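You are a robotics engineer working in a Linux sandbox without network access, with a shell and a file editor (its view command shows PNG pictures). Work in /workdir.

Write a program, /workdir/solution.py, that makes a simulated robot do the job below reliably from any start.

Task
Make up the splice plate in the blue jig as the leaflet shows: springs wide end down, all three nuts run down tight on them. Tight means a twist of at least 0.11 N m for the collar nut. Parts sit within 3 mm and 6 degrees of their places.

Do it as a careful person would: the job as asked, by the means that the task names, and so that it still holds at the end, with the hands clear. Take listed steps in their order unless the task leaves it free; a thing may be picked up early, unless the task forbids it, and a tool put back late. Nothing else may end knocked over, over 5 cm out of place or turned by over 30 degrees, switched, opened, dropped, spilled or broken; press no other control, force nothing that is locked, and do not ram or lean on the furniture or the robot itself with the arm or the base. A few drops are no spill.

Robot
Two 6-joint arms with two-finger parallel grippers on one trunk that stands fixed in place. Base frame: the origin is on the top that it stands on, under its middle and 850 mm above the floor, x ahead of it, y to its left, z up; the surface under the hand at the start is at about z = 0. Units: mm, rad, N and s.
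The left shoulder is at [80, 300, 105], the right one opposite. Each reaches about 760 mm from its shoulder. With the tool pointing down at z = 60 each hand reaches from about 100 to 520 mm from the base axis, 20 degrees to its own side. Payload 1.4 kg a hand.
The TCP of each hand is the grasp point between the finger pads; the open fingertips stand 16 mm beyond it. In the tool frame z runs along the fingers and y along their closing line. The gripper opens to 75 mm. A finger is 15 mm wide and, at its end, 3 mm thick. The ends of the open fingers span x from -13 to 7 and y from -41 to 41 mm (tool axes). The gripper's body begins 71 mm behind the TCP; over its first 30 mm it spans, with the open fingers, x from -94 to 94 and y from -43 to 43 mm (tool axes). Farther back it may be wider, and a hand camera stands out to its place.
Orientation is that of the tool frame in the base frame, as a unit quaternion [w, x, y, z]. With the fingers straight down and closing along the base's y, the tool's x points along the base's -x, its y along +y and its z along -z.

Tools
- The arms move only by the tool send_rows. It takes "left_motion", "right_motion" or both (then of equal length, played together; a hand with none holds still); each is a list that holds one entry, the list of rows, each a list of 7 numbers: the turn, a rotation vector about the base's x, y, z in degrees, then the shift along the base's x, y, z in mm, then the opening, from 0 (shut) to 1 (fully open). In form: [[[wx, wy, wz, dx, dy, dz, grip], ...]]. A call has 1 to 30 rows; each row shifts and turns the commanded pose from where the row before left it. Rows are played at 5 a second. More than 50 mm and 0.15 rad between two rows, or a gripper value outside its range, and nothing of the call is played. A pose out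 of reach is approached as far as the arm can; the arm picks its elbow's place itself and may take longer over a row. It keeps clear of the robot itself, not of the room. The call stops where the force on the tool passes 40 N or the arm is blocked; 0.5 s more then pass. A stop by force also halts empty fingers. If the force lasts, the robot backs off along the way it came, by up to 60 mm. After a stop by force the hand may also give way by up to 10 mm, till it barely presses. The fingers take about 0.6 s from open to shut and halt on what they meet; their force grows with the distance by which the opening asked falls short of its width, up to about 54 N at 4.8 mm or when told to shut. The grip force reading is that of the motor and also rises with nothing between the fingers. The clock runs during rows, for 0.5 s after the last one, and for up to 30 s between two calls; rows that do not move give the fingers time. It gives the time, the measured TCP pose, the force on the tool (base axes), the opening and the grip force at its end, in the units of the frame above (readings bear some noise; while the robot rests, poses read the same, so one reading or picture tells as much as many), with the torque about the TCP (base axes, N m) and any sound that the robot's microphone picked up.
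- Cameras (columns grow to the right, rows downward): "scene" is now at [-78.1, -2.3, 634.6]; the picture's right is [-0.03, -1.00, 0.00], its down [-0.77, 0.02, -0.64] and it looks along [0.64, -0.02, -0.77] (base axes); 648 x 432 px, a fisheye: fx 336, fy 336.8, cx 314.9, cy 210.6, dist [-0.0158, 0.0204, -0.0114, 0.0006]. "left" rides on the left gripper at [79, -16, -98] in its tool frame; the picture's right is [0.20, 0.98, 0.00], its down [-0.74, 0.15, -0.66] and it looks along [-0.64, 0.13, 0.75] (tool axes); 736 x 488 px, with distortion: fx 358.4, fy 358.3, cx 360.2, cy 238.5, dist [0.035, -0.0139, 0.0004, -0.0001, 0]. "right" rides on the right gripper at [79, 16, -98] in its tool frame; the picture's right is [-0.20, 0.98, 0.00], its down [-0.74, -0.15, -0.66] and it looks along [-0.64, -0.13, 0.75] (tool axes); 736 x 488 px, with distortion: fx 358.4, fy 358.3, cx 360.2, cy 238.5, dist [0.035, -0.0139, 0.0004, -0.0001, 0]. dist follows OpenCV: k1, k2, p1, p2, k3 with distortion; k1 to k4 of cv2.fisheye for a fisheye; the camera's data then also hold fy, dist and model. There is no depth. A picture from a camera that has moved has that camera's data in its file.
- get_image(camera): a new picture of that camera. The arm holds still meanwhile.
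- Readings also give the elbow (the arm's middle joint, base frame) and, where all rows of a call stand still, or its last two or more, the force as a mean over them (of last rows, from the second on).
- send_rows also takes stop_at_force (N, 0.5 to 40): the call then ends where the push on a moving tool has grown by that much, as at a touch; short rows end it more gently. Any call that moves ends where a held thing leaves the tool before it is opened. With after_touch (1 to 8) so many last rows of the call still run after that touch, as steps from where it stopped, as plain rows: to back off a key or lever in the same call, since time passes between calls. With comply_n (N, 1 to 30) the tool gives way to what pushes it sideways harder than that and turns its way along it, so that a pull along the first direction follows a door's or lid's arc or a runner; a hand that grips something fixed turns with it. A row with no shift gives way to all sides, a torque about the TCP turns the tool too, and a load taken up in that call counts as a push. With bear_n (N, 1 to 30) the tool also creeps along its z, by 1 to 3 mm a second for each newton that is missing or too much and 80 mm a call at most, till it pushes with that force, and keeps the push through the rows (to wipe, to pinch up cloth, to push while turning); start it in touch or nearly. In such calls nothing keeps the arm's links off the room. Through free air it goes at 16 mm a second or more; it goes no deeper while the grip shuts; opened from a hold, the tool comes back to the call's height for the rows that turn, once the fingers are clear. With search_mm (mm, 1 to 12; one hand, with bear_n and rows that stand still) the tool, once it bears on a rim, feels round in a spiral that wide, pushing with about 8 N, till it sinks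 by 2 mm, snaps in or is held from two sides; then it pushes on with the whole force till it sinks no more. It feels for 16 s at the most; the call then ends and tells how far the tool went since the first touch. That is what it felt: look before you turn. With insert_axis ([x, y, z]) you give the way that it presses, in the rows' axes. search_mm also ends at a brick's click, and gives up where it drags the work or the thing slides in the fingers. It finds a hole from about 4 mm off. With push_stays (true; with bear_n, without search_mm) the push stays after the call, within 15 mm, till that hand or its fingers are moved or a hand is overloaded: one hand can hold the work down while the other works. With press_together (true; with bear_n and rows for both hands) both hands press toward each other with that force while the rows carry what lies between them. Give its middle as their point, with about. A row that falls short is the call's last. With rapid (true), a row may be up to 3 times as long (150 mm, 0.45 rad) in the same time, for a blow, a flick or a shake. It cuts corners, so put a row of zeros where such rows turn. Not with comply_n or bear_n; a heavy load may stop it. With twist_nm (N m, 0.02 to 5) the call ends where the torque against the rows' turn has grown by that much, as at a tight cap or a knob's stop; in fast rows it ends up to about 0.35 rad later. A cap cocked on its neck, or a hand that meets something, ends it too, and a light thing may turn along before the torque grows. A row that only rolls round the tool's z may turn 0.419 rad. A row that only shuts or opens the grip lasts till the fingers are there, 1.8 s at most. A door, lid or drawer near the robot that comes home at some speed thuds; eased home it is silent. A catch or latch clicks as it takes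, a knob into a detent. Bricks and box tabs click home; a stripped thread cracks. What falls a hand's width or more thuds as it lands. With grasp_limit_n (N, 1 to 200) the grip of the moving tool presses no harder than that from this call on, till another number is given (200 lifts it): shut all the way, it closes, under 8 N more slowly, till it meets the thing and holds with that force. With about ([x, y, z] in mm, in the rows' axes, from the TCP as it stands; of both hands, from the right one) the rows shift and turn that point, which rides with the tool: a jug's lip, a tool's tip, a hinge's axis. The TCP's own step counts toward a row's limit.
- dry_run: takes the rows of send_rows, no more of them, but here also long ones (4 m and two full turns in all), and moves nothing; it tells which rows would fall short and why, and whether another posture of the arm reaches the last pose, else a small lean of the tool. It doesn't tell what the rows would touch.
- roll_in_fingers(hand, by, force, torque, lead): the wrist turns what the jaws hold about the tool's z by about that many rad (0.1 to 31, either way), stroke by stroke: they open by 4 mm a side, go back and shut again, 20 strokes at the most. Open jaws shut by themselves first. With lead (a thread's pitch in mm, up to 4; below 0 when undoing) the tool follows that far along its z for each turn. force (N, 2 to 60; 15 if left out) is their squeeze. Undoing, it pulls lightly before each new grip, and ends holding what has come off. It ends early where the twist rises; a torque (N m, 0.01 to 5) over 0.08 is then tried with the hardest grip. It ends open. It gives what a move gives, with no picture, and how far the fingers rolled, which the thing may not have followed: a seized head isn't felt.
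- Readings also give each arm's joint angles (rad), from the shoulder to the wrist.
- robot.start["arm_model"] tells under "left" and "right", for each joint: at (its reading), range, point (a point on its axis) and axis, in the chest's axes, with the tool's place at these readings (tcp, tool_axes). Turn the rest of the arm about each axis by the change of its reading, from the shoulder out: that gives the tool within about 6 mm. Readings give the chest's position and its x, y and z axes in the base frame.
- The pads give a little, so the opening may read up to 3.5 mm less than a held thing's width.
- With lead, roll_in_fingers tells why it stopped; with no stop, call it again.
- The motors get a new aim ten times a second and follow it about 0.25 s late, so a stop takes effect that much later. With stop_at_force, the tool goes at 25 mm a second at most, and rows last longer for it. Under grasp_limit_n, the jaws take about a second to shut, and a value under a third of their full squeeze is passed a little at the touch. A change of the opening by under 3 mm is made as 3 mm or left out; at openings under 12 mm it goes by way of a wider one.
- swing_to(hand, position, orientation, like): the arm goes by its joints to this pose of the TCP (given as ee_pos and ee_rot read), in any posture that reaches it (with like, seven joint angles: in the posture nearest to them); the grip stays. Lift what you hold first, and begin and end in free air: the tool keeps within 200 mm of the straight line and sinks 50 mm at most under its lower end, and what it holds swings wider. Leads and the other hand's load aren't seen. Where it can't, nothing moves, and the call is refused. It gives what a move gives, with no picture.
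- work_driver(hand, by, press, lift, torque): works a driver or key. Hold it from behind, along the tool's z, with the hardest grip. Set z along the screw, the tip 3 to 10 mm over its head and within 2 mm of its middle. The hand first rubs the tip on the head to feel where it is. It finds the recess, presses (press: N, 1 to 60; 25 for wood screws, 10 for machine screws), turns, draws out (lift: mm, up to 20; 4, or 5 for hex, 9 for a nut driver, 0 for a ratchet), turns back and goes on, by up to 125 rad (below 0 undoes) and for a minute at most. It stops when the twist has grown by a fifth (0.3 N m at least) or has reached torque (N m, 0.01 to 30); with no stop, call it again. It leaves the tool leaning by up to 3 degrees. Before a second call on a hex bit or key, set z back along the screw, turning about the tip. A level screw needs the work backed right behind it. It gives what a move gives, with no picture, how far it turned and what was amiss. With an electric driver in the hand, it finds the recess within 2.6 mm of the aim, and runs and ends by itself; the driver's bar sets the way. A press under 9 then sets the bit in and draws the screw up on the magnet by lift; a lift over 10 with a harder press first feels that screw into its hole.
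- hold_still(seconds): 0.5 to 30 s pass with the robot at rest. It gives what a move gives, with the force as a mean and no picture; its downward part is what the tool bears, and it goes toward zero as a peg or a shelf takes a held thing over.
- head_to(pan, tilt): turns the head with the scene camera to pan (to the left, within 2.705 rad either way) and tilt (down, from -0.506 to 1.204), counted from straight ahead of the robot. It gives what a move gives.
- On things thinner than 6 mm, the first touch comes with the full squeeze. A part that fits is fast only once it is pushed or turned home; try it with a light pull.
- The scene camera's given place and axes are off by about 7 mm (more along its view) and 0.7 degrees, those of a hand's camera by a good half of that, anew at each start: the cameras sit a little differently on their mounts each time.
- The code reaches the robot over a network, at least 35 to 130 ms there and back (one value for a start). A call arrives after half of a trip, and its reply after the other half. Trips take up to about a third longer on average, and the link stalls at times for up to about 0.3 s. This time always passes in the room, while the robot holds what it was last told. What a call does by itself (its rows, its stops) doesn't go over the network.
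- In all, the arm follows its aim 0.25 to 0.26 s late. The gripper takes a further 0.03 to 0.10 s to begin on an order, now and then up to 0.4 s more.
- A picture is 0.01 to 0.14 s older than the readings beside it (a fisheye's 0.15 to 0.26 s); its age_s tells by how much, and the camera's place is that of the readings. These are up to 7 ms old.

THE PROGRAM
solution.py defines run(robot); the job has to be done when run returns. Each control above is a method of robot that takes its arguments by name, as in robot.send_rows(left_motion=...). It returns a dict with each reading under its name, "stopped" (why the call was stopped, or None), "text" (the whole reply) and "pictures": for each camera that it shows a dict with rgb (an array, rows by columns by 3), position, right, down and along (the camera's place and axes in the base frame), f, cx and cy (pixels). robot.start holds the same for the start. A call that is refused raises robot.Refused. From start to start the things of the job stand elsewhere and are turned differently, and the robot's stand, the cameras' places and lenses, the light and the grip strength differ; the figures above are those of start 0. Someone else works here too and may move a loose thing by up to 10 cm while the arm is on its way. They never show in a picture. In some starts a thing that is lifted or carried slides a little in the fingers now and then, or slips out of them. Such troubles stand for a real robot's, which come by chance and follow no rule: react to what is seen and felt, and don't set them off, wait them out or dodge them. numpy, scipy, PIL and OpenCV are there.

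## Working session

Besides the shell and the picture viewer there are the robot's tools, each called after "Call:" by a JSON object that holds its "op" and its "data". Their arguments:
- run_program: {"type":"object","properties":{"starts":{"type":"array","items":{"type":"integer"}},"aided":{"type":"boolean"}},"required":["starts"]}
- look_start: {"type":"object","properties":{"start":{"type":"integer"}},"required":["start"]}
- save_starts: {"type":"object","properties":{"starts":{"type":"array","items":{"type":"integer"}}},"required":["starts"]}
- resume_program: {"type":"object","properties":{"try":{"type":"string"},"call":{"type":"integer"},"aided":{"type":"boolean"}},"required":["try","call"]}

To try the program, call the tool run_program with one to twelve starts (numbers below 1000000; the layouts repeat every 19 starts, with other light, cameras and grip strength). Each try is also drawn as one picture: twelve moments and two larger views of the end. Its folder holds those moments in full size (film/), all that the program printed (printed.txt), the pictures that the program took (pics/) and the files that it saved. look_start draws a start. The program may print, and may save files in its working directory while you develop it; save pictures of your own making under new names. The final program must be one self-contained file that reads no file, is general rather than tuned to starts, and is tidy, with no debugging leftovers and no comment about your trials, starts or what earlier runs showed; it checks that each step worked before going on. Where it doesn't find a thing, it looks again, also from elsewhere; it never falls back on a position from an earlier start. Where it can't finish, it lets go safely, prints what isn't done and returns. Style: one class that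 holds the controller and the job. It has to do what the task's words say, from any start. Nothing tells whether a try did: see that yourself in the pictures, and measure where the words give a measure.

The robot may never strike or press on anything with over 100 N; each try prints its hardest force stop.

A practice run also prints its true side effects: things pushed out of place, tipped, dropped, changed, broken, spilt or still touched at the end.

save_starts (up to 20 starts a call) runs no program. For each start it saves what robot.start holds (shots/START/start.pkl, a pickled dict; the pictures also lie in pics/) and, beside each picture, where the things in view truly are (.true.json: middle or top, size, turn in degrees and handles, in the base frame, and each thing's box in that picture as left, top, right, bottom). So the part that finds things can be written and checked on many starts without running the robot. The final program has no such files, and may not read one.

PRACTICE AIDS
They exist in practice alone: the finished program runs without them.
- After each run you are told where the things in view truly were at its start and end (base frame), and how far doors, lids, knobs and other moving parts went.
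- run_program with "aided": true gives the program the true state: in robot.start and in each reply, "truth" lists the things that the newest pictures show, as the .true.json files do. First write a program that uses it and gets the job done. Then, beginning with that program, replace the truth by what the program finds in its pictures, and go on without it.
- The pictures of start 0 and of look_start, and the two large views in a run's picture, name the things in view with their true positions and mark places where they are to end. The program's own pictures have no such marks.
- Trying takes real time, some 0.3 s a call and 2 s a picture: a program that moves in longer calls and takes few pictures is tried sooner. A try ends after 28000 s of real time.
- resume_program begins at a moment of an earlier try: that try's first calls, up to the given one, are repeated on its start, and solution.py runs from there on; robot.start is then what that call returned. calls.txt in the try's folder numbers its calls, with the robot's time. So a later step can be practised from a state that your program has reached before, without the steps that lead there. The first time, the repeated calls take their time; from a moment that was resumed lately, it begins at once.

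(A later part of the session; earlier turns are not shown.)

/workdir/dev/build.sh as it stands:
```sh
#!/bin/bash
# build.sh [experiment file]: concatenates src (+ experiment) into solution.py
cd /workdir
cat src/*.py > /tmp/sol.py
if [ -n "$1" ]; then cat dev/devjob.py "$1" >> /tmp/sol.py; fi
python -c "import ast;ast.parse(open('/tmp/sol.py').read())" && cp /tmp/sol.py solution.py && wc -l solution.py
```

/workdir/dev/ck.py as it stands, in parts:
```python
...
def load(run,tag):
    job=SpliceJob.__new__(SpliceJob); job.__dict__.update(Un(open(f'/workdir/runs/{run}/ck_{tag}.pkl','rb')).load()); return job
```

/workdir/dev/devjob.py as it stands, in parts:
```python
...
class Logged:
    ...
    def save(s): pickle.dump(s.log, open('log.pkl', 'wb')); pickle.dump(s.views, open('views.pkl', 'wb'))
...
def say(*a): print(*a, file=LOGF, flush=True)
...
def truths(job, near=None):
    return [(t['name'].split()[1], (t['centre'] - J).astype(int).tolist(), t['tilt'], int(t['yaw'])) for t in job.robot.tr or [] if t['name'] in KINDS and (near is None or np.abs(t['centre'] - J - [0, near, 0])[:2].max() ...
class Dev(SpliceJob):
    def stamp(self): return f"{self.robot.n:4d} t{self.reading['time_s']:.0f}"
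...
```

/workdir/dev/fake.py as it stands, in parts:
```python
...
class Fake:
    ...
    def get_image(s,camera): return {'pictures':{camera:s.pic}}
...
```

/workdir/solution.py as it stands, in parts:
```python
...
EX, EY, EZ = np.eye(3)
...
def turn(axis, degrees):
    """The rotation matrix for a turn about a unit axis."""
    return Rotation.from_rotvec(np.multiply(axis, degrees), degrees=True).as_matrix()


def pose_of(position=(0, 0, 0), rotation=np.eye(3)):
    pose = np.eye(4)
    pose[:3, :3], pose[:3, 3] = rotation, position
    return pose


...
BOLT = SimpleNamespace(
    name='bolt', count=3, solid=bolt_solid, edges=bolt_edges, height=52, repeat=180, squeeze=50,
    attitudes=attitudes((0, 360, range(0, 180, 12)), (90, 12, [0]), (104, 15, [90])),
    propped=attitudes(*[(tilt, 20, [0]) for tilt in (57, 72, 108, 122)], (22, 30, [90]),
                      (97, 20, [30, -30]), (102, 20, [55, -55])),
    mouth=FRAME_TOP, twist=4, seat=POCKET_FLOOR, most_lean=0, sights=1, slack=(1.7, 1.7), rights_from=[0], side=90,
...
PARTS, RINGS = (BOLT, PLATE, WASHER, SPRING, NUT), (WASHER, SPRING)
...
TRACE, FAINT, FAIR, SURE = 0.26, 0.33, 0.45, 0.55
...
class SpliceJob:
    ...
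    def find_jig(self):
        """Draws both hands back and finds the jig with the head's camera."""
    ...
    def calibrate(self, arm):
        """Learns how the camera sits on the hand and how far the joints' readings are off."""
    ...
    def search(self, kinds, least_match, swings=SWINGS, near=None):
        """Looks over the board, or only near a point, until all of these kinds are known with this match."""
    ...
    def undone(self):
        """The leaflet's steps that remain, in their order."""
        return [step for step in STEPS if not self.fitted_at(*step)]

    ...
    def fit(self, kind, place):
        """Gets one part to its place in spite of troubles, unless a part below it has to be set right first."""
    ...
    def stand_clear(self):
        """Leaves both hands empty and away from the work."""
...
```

View /workdir/v/a.png

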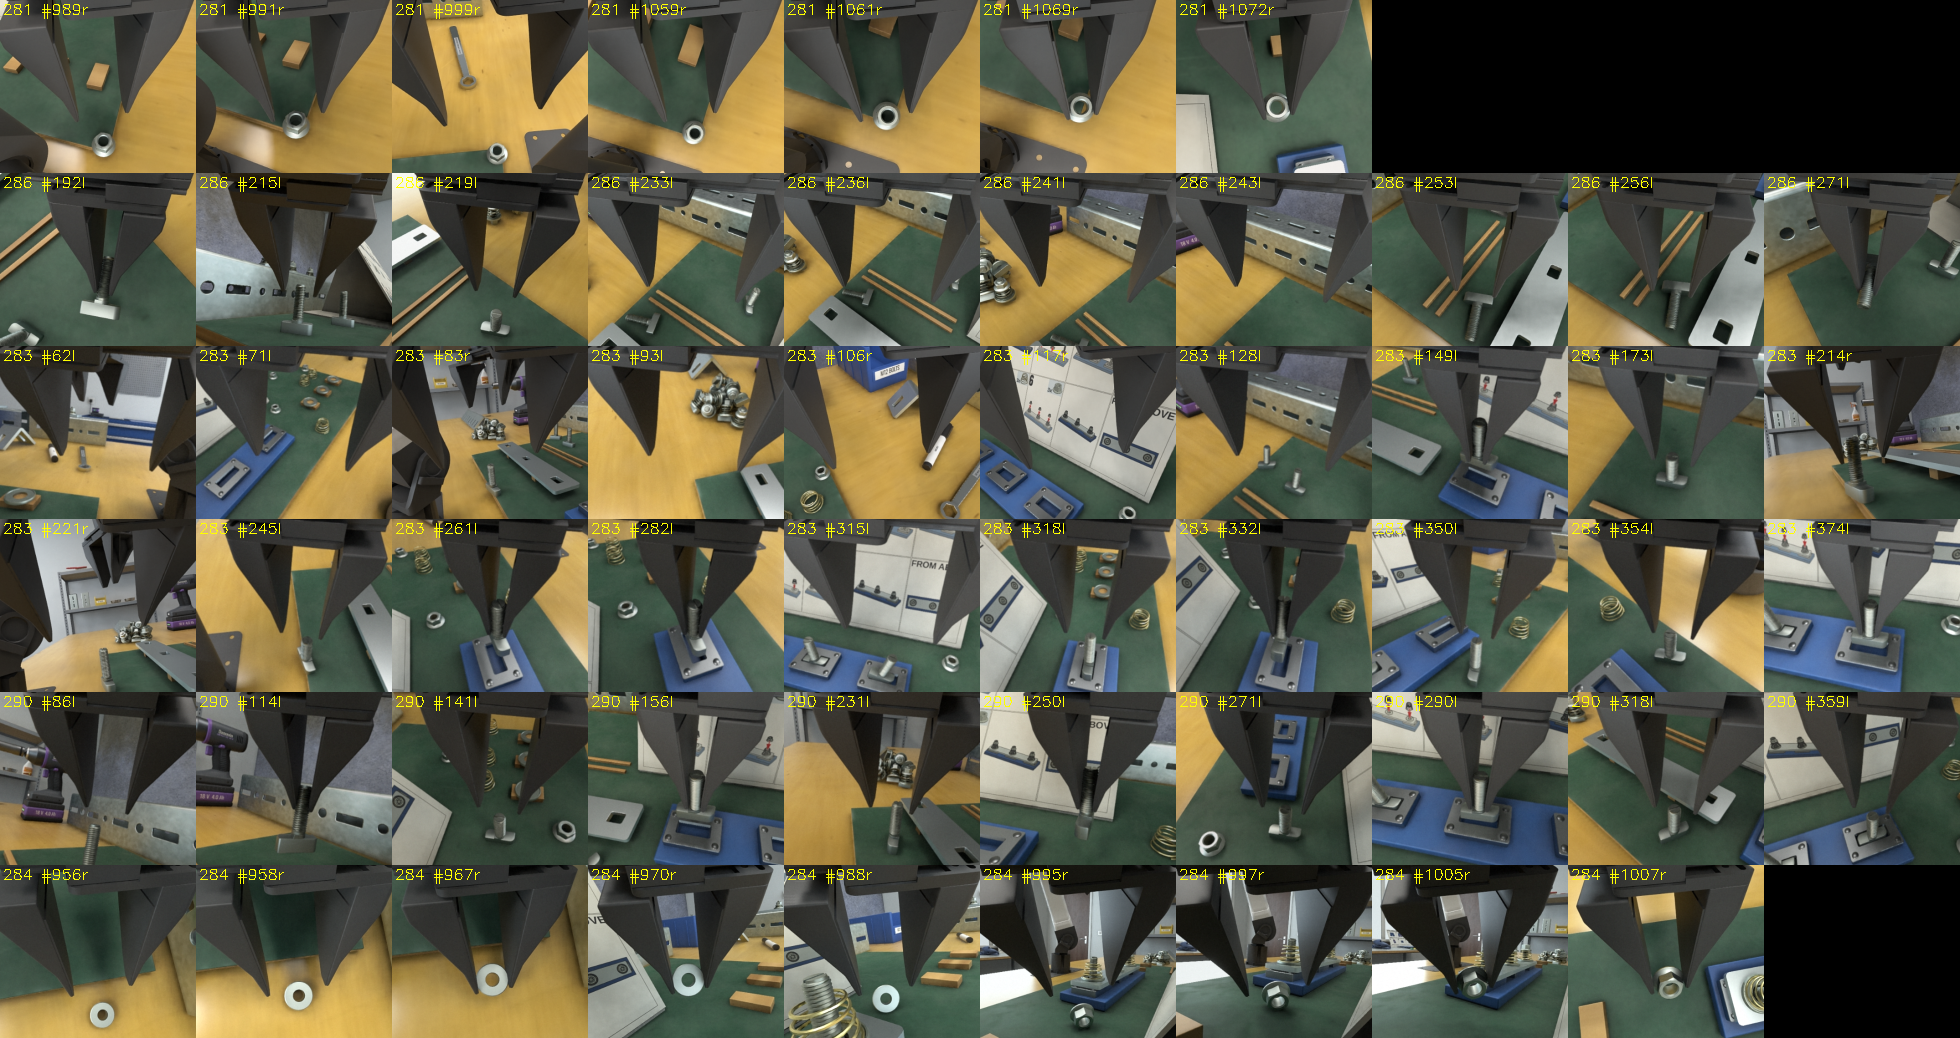

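Call:
{"op": "save_starts", "data": {"starts": [273]}}

```text
shots/273: start.pkl, pics/000_scene.true.json, pics/000_right.true.json, pics/000_left.true.json
```

```bash
cd /workdir; cat > dev/e13.py <<'E'
def run(robot):
    R = Logged(robot); now = robot.hold_still(seconds=0.5); R.start = pickle.load(open('/workdir/shots/273/start.pkl', 'rb'))
    job = Dev(R); job.reading = now
    try:
        job.find_jig()
        for arm in job.arms: job.calibrate(arm)
        job.fitted.append(SimpleNamespace(kind=BOLT, place=100.0, pose=pose_of((0, 100, BOLT.seat), turn(EZ, 90)), match=1.0, failures=0))
        job.search(PARTS, FAIR, swings=[0])
        while job.undone()[0][0] is BOLT: job.fit(*job.undone()[0])
        job.stand_clear(); R.get_image(camera='scene'); print('bolts in')
    except Exception as e: say(traceback.format_exc()); print('EXC', repr(e))
    say('END', job.stamp(), truths(job)); R.save()
CAP = 1200
E
dev/build.sh dev/e13.py
```

```text
2347 solution.py
```

Call:
{"op": "resume_program", "data": {"try": "026_start273", "call": 116, "aided": true}}

```text
start 273: the program ran to its end; ended at 636 s after 272 calls; force stops 0; side effects: none; picture: runs/029_start273/film.png
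truly, at the start (base frame, mm): splice plate middle [280.0, 343.0, 27.0], turned -90.0 degrees; bare bolt middle [435.0, 292.0, 38.0], turned -88.0 degrees; dished washer middle [280.0, -205.0, 23.0], turned -90.0 degrees; cone spring middle [337.0, -143.0, 23.0], turned 93.0 degrees; bare bolt middle [195.0, 385.0, 38.0], turned -173.0 degrees; dished washer middle [280.0, -270.0, 23.0], turned -90.0 degrees; cone spring middle [345.0, -255.0, 23.0], turned 76.0 degrees; bare bolt middle [200.0, 312.0, 38.0], turned -67.0 degrees; dished washer middle [280.0, -335.0, 23.0], turned -90.0 degrees; cone spring middle [372.0, -373.0, 23.0], turned -47.0 degrees; collar nut middle [209.0, -32.0, 19.0], turned -27.0 degrees; collar nut middle [395.0, -274.0, 19.0], turned 38.0 degrees; collar nut middle [432.0, -372.0, 19.0], turned -34.0 degrees; bolt jig middle [280.0, 50.0, 24.0], turned -90.0 degrees; green kit board middle [375.0, 50.0, 12.0], turned -90.0 degrees; leaflet middle [473.0, 50.0, 145.0], turned -90.0 degrees
truly, at the end (base frame, mm): splice plate middle [280.0, 343.0, 27.0], turned -90.0 degrees; bare bolt middle [280.0, 50.0, 52.0], turned -90.0 degrees; dished washer middle [280.0, -205.0, 23.0], turned -90.0 degrees; cone spring middle [337.0, -143.0, 23.0], turned 93.0 degrees; bare bolt middle [280.0, 150.0, 52.0], turned 90.0 degrees; dished washer middle [280.0, -270.0, 23.0], turned -90.0 degrees; cone spring middle [345.0, -255.0, 23.0], turned 76.0 degrees; bare bolt middle [280.0, -50.0, 52.0], turned -90.0 degrees; dished washer middle [280.0, -335.0, 23.0], turned -90.0 degrees; cone spring middle [372.0, -373.0, 23.0], turned -47.0 degrees; collar nut middle [209.0, -32.0, 19.0], turned -27.0 degrees; collar nut middle [395.0,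 -274.0, 19.0], turned 38.0 degrees; collar nut middle [432.0, -372.0, 19.0], turned -34.0 degrees; flange nut middle [314.0, 591.0, 40.0], turned to 0.0 degrees (shut 0.0, open 3703.0); ring spanner middle [246.0, -603.0, 4.0], turned -78.0 degrees; hammer bolt middle [314.0, 591.0, 26.0], turned -33.0 degrees
truly, parts that move: sprung washer slides from 0 (shut) to 18 (open) mm: -0 at the start, -0 to 8 on the way, -0 at the end; flange nut turns from 0 (shut) to 3703 (open) degrees: 0 at the start, 0 to 0 on the way, 0 at the end; flange nut turns from 0 (shut) to 3703 (open) degrees: 0 at the start, 0 to 0 on the way, 0 at the end; flange nut turns from 0 (shut) to 3703 (open) degrees: -0 at the start, -0 to -0 on the way, -0 at the end; flange nut turns from 0 (shut) to 2051 (open) degrees: 0 at the start, 0 to 0 on the way, 0 at the end
bolts in
```

```bash
cd /workdir; cp dev/solution_027.py solution.py; d=$(ls -dt runs/* | head -1); echo $d; grep -v " adv \| note .*\(washer\|spring\|nut\|plate\)" $d/dev.txt | cut -c1-190 | head -90
```

```text
runs/029_start273
  20 t246 calibrated left True
  29 t267 calibrated right True
  29 t267 search {} ['bolt', 'plate', 'washer', 'spring', 'nut']
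  32 t276  note 0.37 bolt [59.8 14.7 21.5] lean 98.8 yaw 38 | true [60. 15. 21.] tilt 98 yaw -142.0
  32 t276  note 0.49 bolt [ -2.7 174.1  38. ] lean 0.1 yaw 179 | true [  0. 100.  52.] tilt 0 yaw 90.0
  40 t302  note 0.46 bolt [60.2 14.9 21.5] lean 99.0 yaw 39 | true [60. 15. 21.] tilt 98 yaw -142.0
  47 t334 searched; missing []
CHECKPOINT bolt0 48
  48 t344 ATTEMPT bolt 0.0 cpu 51
  48 t344  plan bolt 0.0 ('left', 'lean', 0, 'lvl', 27, 'bite', 8, 'open', 30.5, 'give', 0.0, 'direct')
  51 t350  FORGET 0.49 bolt [ -2.7 174.1  38. ] lean 0.1 yaw 179 | true [  0. 100.  52.] tilt 0 yaw 90.0
  51 t350  note 0.33 bolt [155.  241.9  38. ] lean 0.1 yaw 84 | true [155. 242.  38.] tilt 0 yaw -88.0
  51 t350 TROUBLE RuntimeError('the bolt is no longer where it was seen') ['attempt', 'bring', 'approach', 'locate', 'locate']
  54 t368 ATTEMPT bolt 0.0 cpu 66
  54 t368 search {} ['bolt']
  62 t384  note 0.52 bolt [155.2 242.4  38. ] lean 0.1 yaw 93 | true [155. 242.  38.] tilt 0 yaw -88.0
  62 t384 searched; missing []
   DRY 63 every row is in reach
   DRY 64 every row is in reach
   DRY 65 every row is in reach
   DRY 66 every row is in reach
   DRY 67 every row is in reach
   DRY 68 every row is in reach
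  68 t384  plan bolt 0.0 ('left', 'lean', -40, 'lvl', 27, 'bite', 8, 'open', 30.5, 'give', 0.0, 'relay')
  71 t404  locate 0.63 bolt [154.6 241.1  38.7] lean 2.4 yaw 91 | true [155. 242.  38.] tilt 0 yaw -88.0
  73 t406  locate 0.68 bolt [154.5 241.5  38.6] lean 0.5 yaw 90 | true [155. 242.  38.] tilt 0 yaw -88.0
  82 t415  width 10.5
  84 t417  load 0.68 d [-0.  0. -0.  0. -0. -1.] bolt [155.9 241.9  63.5] lean 0.9 yaw 90 | true [156. 243.  64.] tilt 1 yaw -88.0 jump [-0.4 -0.2 -1.3]
  86 t419  load 0.63 d [-0.  0.  0. -0. -0.  0.] bolt [190.5 300.8  81.9] lean 0.8 yaw 90 | true [190. 301.  82.] tilt 1 yaw -89.0 jump [ 0.7 -0.9  1.2]
 103 t436  let go bolt [191.5 298.8  38.6] lean 1.1 yaw 90 | true [192. 301.  38.] tilt 0 yaw -88.0
 104 t436  locate 1.00 bolt [191.8 300.5  38.1] lean 0.3 yaw 92 | true [192. 301.  38.] tilt 0 yaw -88.0
 104 t436 ATTEMPT bolt 0.0 cpu 86
 104 t436  plan bolt 0.0 ('left', 'lean', 0, 'lvl', 27, 'bite', 8, 'open', 30.5, 'give', 0.0, 'direct')
 106 t441  locate 1.00 bolt [191.9 300.3  38.2] lean 0.7 yaw 92 | true [192. 301.  38.] tilt 0 yaw -88.0
 108 t443  locate 1.00 bolt [192.1 300.4  37.9] lean 0.4 yaw 92 | true [192. 301.  38.] tilt 0 yaw -88.0
 116 t452  width 10.5
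 119 t458  load 0.55 d [ 0.  0.  0. -0. -1. -0.] bolt [-3.8 -0.7 90.8] lean 0.3 yaw 89 | true [-4. -1. 90.] tilt 1 yaw -91.0 jump [-0.4  0.7 -0.9]
 127 t464  load 0.51 d [ 0.  0. -0. -0.  0.  0.] bolt [-0.9  0.4 68.2] lean 0.5 yaw 90 | true [-1.  0. 68.] tilt 1 yaw -90.0 jump [ 0.4  0.1 -0.4]
 142 t479  let go bolt [-0.4  0.1 52.2] lean 0.1 yaw 90 | true [ 0.  0. 52.] tilt 0 yaw -90.0
 143 t479  seat 0.61 bolt [ 0.1  0.2 52. ] lean 0.2 yaw 90 | true [ 0.  0. 52.] tilt 0 yaw -90.0
 143 t479  merged 0.61 bolt [ 0.1  0.2 52. ] lean 0.2 yaw 90 | true [ 0.  0. 52.] tilt 0 yaw -90.0
 143 t479 FITTED bolt 0.0 [('bolt', [0, 0, 52], 0, -90)]
CHECKPOINT bolt-100 144
 144 t481 ATTEMPT bolt -100.0 cpu 87
   DRY 145 every row is in reach
   DRY 146 every row is in reach
   DRY 147 every row is in reach
   DRY 148 every row is in reach
   DRY 149 every row is in reach
 149 t481  plan bolt -100.0 ('right', 'lean', 100, 'lvl', 27, 'bite', 8, 'open', 22.5, 'give', 0.0, 'relay')
 152 t495  locate 0.54 bolt [60.1 14.8 21.2] lean 98.8 yaw 39 | true [60. 15. 21.] tilt 98 yaw -143.0
 154 t498  locate 0.54 bolt [60.2 14.9 21.1] lean 98.6 yaw 39 | true [60. 15. 21.] tilt 98 yaw -143.0
 165 t510  width 10.5
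 167 t512  load 0.61 d [-1.  0.  1.  0. -1. -0.] bolt [61.3 13.7 42.6] lean 96.8 yaw 37 | true [60. 14. 43.] tilt 98 yaw -142.0 jump [-0.5 -0.6 -1.4]
 170 t521  load 0.55 d [-0. -0.  0.  0. -0. -0.] bolt [ -19.2 -183.9   68.5] lean 89.8 yaw -135 | true [ -18. -186.   70.] tilt 92 yaw 46.0 jump [ 0.8 -0.2 -0.7]
 187 t537  let go bolt [ -20.6 -180.    22.2] lean 90.0 yaw -135 | true [ -16. -178.   18.] tilt 90 yaw 48.0
 188 t537  locate 1.00 bolt [ -16.2 -178.5   18.7] lean 88.7 yaw -131 | true [ -16. -178.   18.] tilt 90 yaw 48.0
 188 t537 ATTEMPT bolt -100.0 cpu 97
   DRY 189 every row is in reach
   DRY 190 every row is in reach
   DRY 191 every row is in reach
   DRY 192 every row is in reach
   DRY 193 every row is in reach
 193 t537  plan bolt -100.0 ('right', 'lean', -45, 'lvl', 41, 'bite', 6, 'open', 30.5, 'give', 0.0, 'relay')
 196 t548  locate 1.00 bolt [ -19.2 -175.8   18.4] lean 91.1 yaw -130 | true [ -16. -178.   18.] tilt 90 yaw 48.0
   DRY 197 every row is in reach
   DRY 198 every row is in reach
   DRY 199 every row is in reach
   DRY 200 every row is in reach
 200 t548  plan bolt -100.0 ('right', 'lean', -50, 'lvl', 27, 'bite', 8, 'open', 30.5, 'give', 0.0, 'relay')
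 202 t551  locate 1.00 bolt [ -17.  -177.2   18.4] lean 89.5 yaw -131 | true [ -16. -178.   18.] tilt 90 yaw 48.0
 204 t553  locate 1.00 bolt [ -16.6 -177.5   18.1] lean 89.6 yaw -132 | true [ -16. -178.   18.] tilt 90 yaw 48.0
 213 t563  width 10.5
 215 t564  load 0.44 d [ 0. -0.  0.  0. -0.  0.] bolt [ -14.3 -176.4   44.9] lean 89.6 yaw -132 | true [ -14. -177.   45.] tilt 90 yaw 49.0 jump [ 0.1 -0.3 -0.1]
   DRY 216 every row is in reach
 218 t571  load 0.66 d [ 0.  0.  0. -1.  0.  1.] bolt [ -66.3 -187.2   78.4] lean 2.2 yaw 179 | true [ -65. -187.   78.] tilt 3 yaw 1.0 jump [ 1.3 -2.7  0.9]
 231 t585  let go bolt [ -66.5 -179.3   42.6] lean 0.3 yaw 180 | true [ -65. -180.   38.] tilt 0 yaw 1.0
 232 t585  locate 1.00 bolt [ -65.5 -179.2   38. ] lean 0.3 yaw 1 | true [ -65. -180.   38.] tilt 0 yaw 1.0
 232 t585 ATTEMPT bolt -100.0 cpu 104
 232 t585  plan bolt -100.0 ('right', 'lean', 0, 'lvl', 27, 'bite', 8, 'open', 30.5, 'give', 0.0, 'direct')
 235 t594  locate 1.00 bolt [ -65.3 -179.7   38.2] lean 1.5 yaw 1 | true [ -65. -180.   38.] tilt 0 yaw 1.0
 237 t598  locate 1.00 bolt [ -65.2 -179.3   38.2] lean 0.4 yaw 1 | true [ -65. -180.   38.] tilt 0 yaw 1.0
 245 t606  width 10.7
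 248 t612  load 0.59 d [-1.  0. -0.  0. -0. -0.] bolt [  -2.2 -100.8   97.2] lean 1.2 yaw -89 | true [  -2. -101.   96.] tilt 1 yaw -89.0 jump [-1.3  0.4  0.6]
 254 t617  load 0.51 d [ 0.  0.  0. -0.  0. -0.] bolt [   1.2 -100.3   68.7] lean 0.5 yaw -90 | true [   1. -100.   68.] tilt 0 yaw -90.0 jump [ 0.1 -0.3 -0.4]
 268 t631  let go bolt [   0.1 -100.    52.2] lean 0.3 yaw -90 | true [   0. -100.   52.] tilt 0 yaw -90.0
 269 t631  seat 0.61 bolt [   0.7 -100.4   52. ] lean 0.2 yaw 89 | true [   0. -100.   52.] tilt 0 yaw -90.0
 269 t631  merged 0.61 bolt [   0.7 -100.4   52. ] lean 0.2 yaw 89 | true [   0. -100.   52.] tilt 0 yaw -90.0
 269 t631 FITTED bolt -100.0 [('bolt', [0, -100, 52], 0, -90)]
END  271 t636 [('plate', [0, 293, 27], 0, -90), ('bolt', [0, 0, 52], 0, -90), ('washer', [0, -255, 23], 0, -90), ('spring', [57, -193, 23], 0, 93), ('bolt', [0, 100, 52], 0, 90), ('washer', 
```

```bash
cd /workdir; cmp solution.py runs/027_start290/solution.py && echo "identical to the tried file"; python -c "import ast;ast.parse(open('solution.py').read())" && echo parses; sed -n 1,32p solution.py; echo ...; grep -nE "open\(|pickle|truth|/workdir|import os|import sys|TODO|debug|\btrial|\bstart [0-9]|earlier run" solution.py; grep -n "print(" solution.py; grep -c "^class " solution.py; grep -E "^\s*#" solution.py | grep -v -- "-----" | cut -c1-130
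```

```text
identical to the tried file
parses
"""Make up the splice plate in the blue jig: bolts, plate, washers, springs, nuts.

Everything is planned in the jig's frame: the origin lies on the bench under the middle pocket,
x points to the leaflet, y along the jig and z up. Lengths are in mm, angles in degrees unless
they are joint angles, and poses are 4 x 4 matrices. The arms' readings are several mm and degrees
off, so a joint-space correction is learned from the hand cameras' views of the jig and the board,
and every part is measured by fitting its outline to a close picture before it is gripped or set in.
"""
from collections import Counter
from contextlib import suppress
from functools import lru_cache, partial
from itertools import groupby, product
from types import SimpleNamespace

import cv2
import numpy as np
from scipy.spatial.transform import Rotation

EX, EY, EZ = np.eye(3)


# ------------------------------------------------------------------------------------- geometry

def turn(axis, degrees):
    """The rotation matrix for a turn about a unit axis."""
    return Rotation.from_rotvec(np.multiply(axis, degrees), degrees=True).as_matrix()


def pose_of(position=(0, 0, 0), rotation=np.eye(3)):
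    pose = np.eye(4)
    pose[:3, :3], pose[:3, 3] = rotation, position
    return pose
...
2201:            print(f'Stopped, as {error}.')
2205:            print('Not fitted:', ', '.join(f'{count} x {name}' for name, count in undone.items()))
2207:            print('The splice plate is made up and its three nuts are tight.')
1
# An edge list has a row for each point on an edge: its place and the edge's direction there.
# A solid is a function that tells how far points lie outside a body (below zero inside it).
# The fixtures.
# The wooden blocks, battens and strips that are fixed to the board: x, y, half sizes and top.
# The rounded edges of the steel frames and of the jig's base show this far from their tops and bottoms.
# The hand, in the tool frame.
# The parts. Each has its origin in the middle of its underside and its z axis upward when it is set in.
# Each kind of part:
# - looks the same after a turn of repeat degrees, and is squeezed with that many N;
# - lies in one of its attitudes (the first is upright), or propped on something;
# - enters its place at the height mouth, twisted to and fro by twist if it sticks, and rests at seat;
# - is set in with the width of its first hold, and with the tool leaning by most_lean at most;
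# - is measured there in that many sights, and set right if it lies more than slack (x, y) beside its place;
# - comes to stand when let go at one of the tilts rights_from, and lies on its side at the tilt side.
# The weights of a match for a part that does not stand upright.
    # A picture tells the distance only by the size, which blur falsifies: lean on the prior for it.
    # Of fits that match about as well, the one that accounts for more of the picture's edges is right.
# Joint angles: azimuth, shoulder, elbow bend, wrist pitch, wrist yaw, roll.
# After so many seconds no further attempt is begun.
                # Fingers that close across the plate would find no floor beside a washer that lies on it.
                    # The camera sees a bolt's head best when the fingers close along it.
        # Where there is no grip with room to spare, the fingers may feel their way until they touch.
        # A thing that was misjudged from afar may be known twice.
                # What seems to lie out of reach may stand upright, nearer by on the same line of sight.
        # A part that lies flat is gripped with the fingertips just off what it lies on, which they feel for.
            # The fingers have met the flange below the flats, or the bolt above them.
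                # A nut may wander on the bolt's tip before it catches the thread; it is steered back.
```

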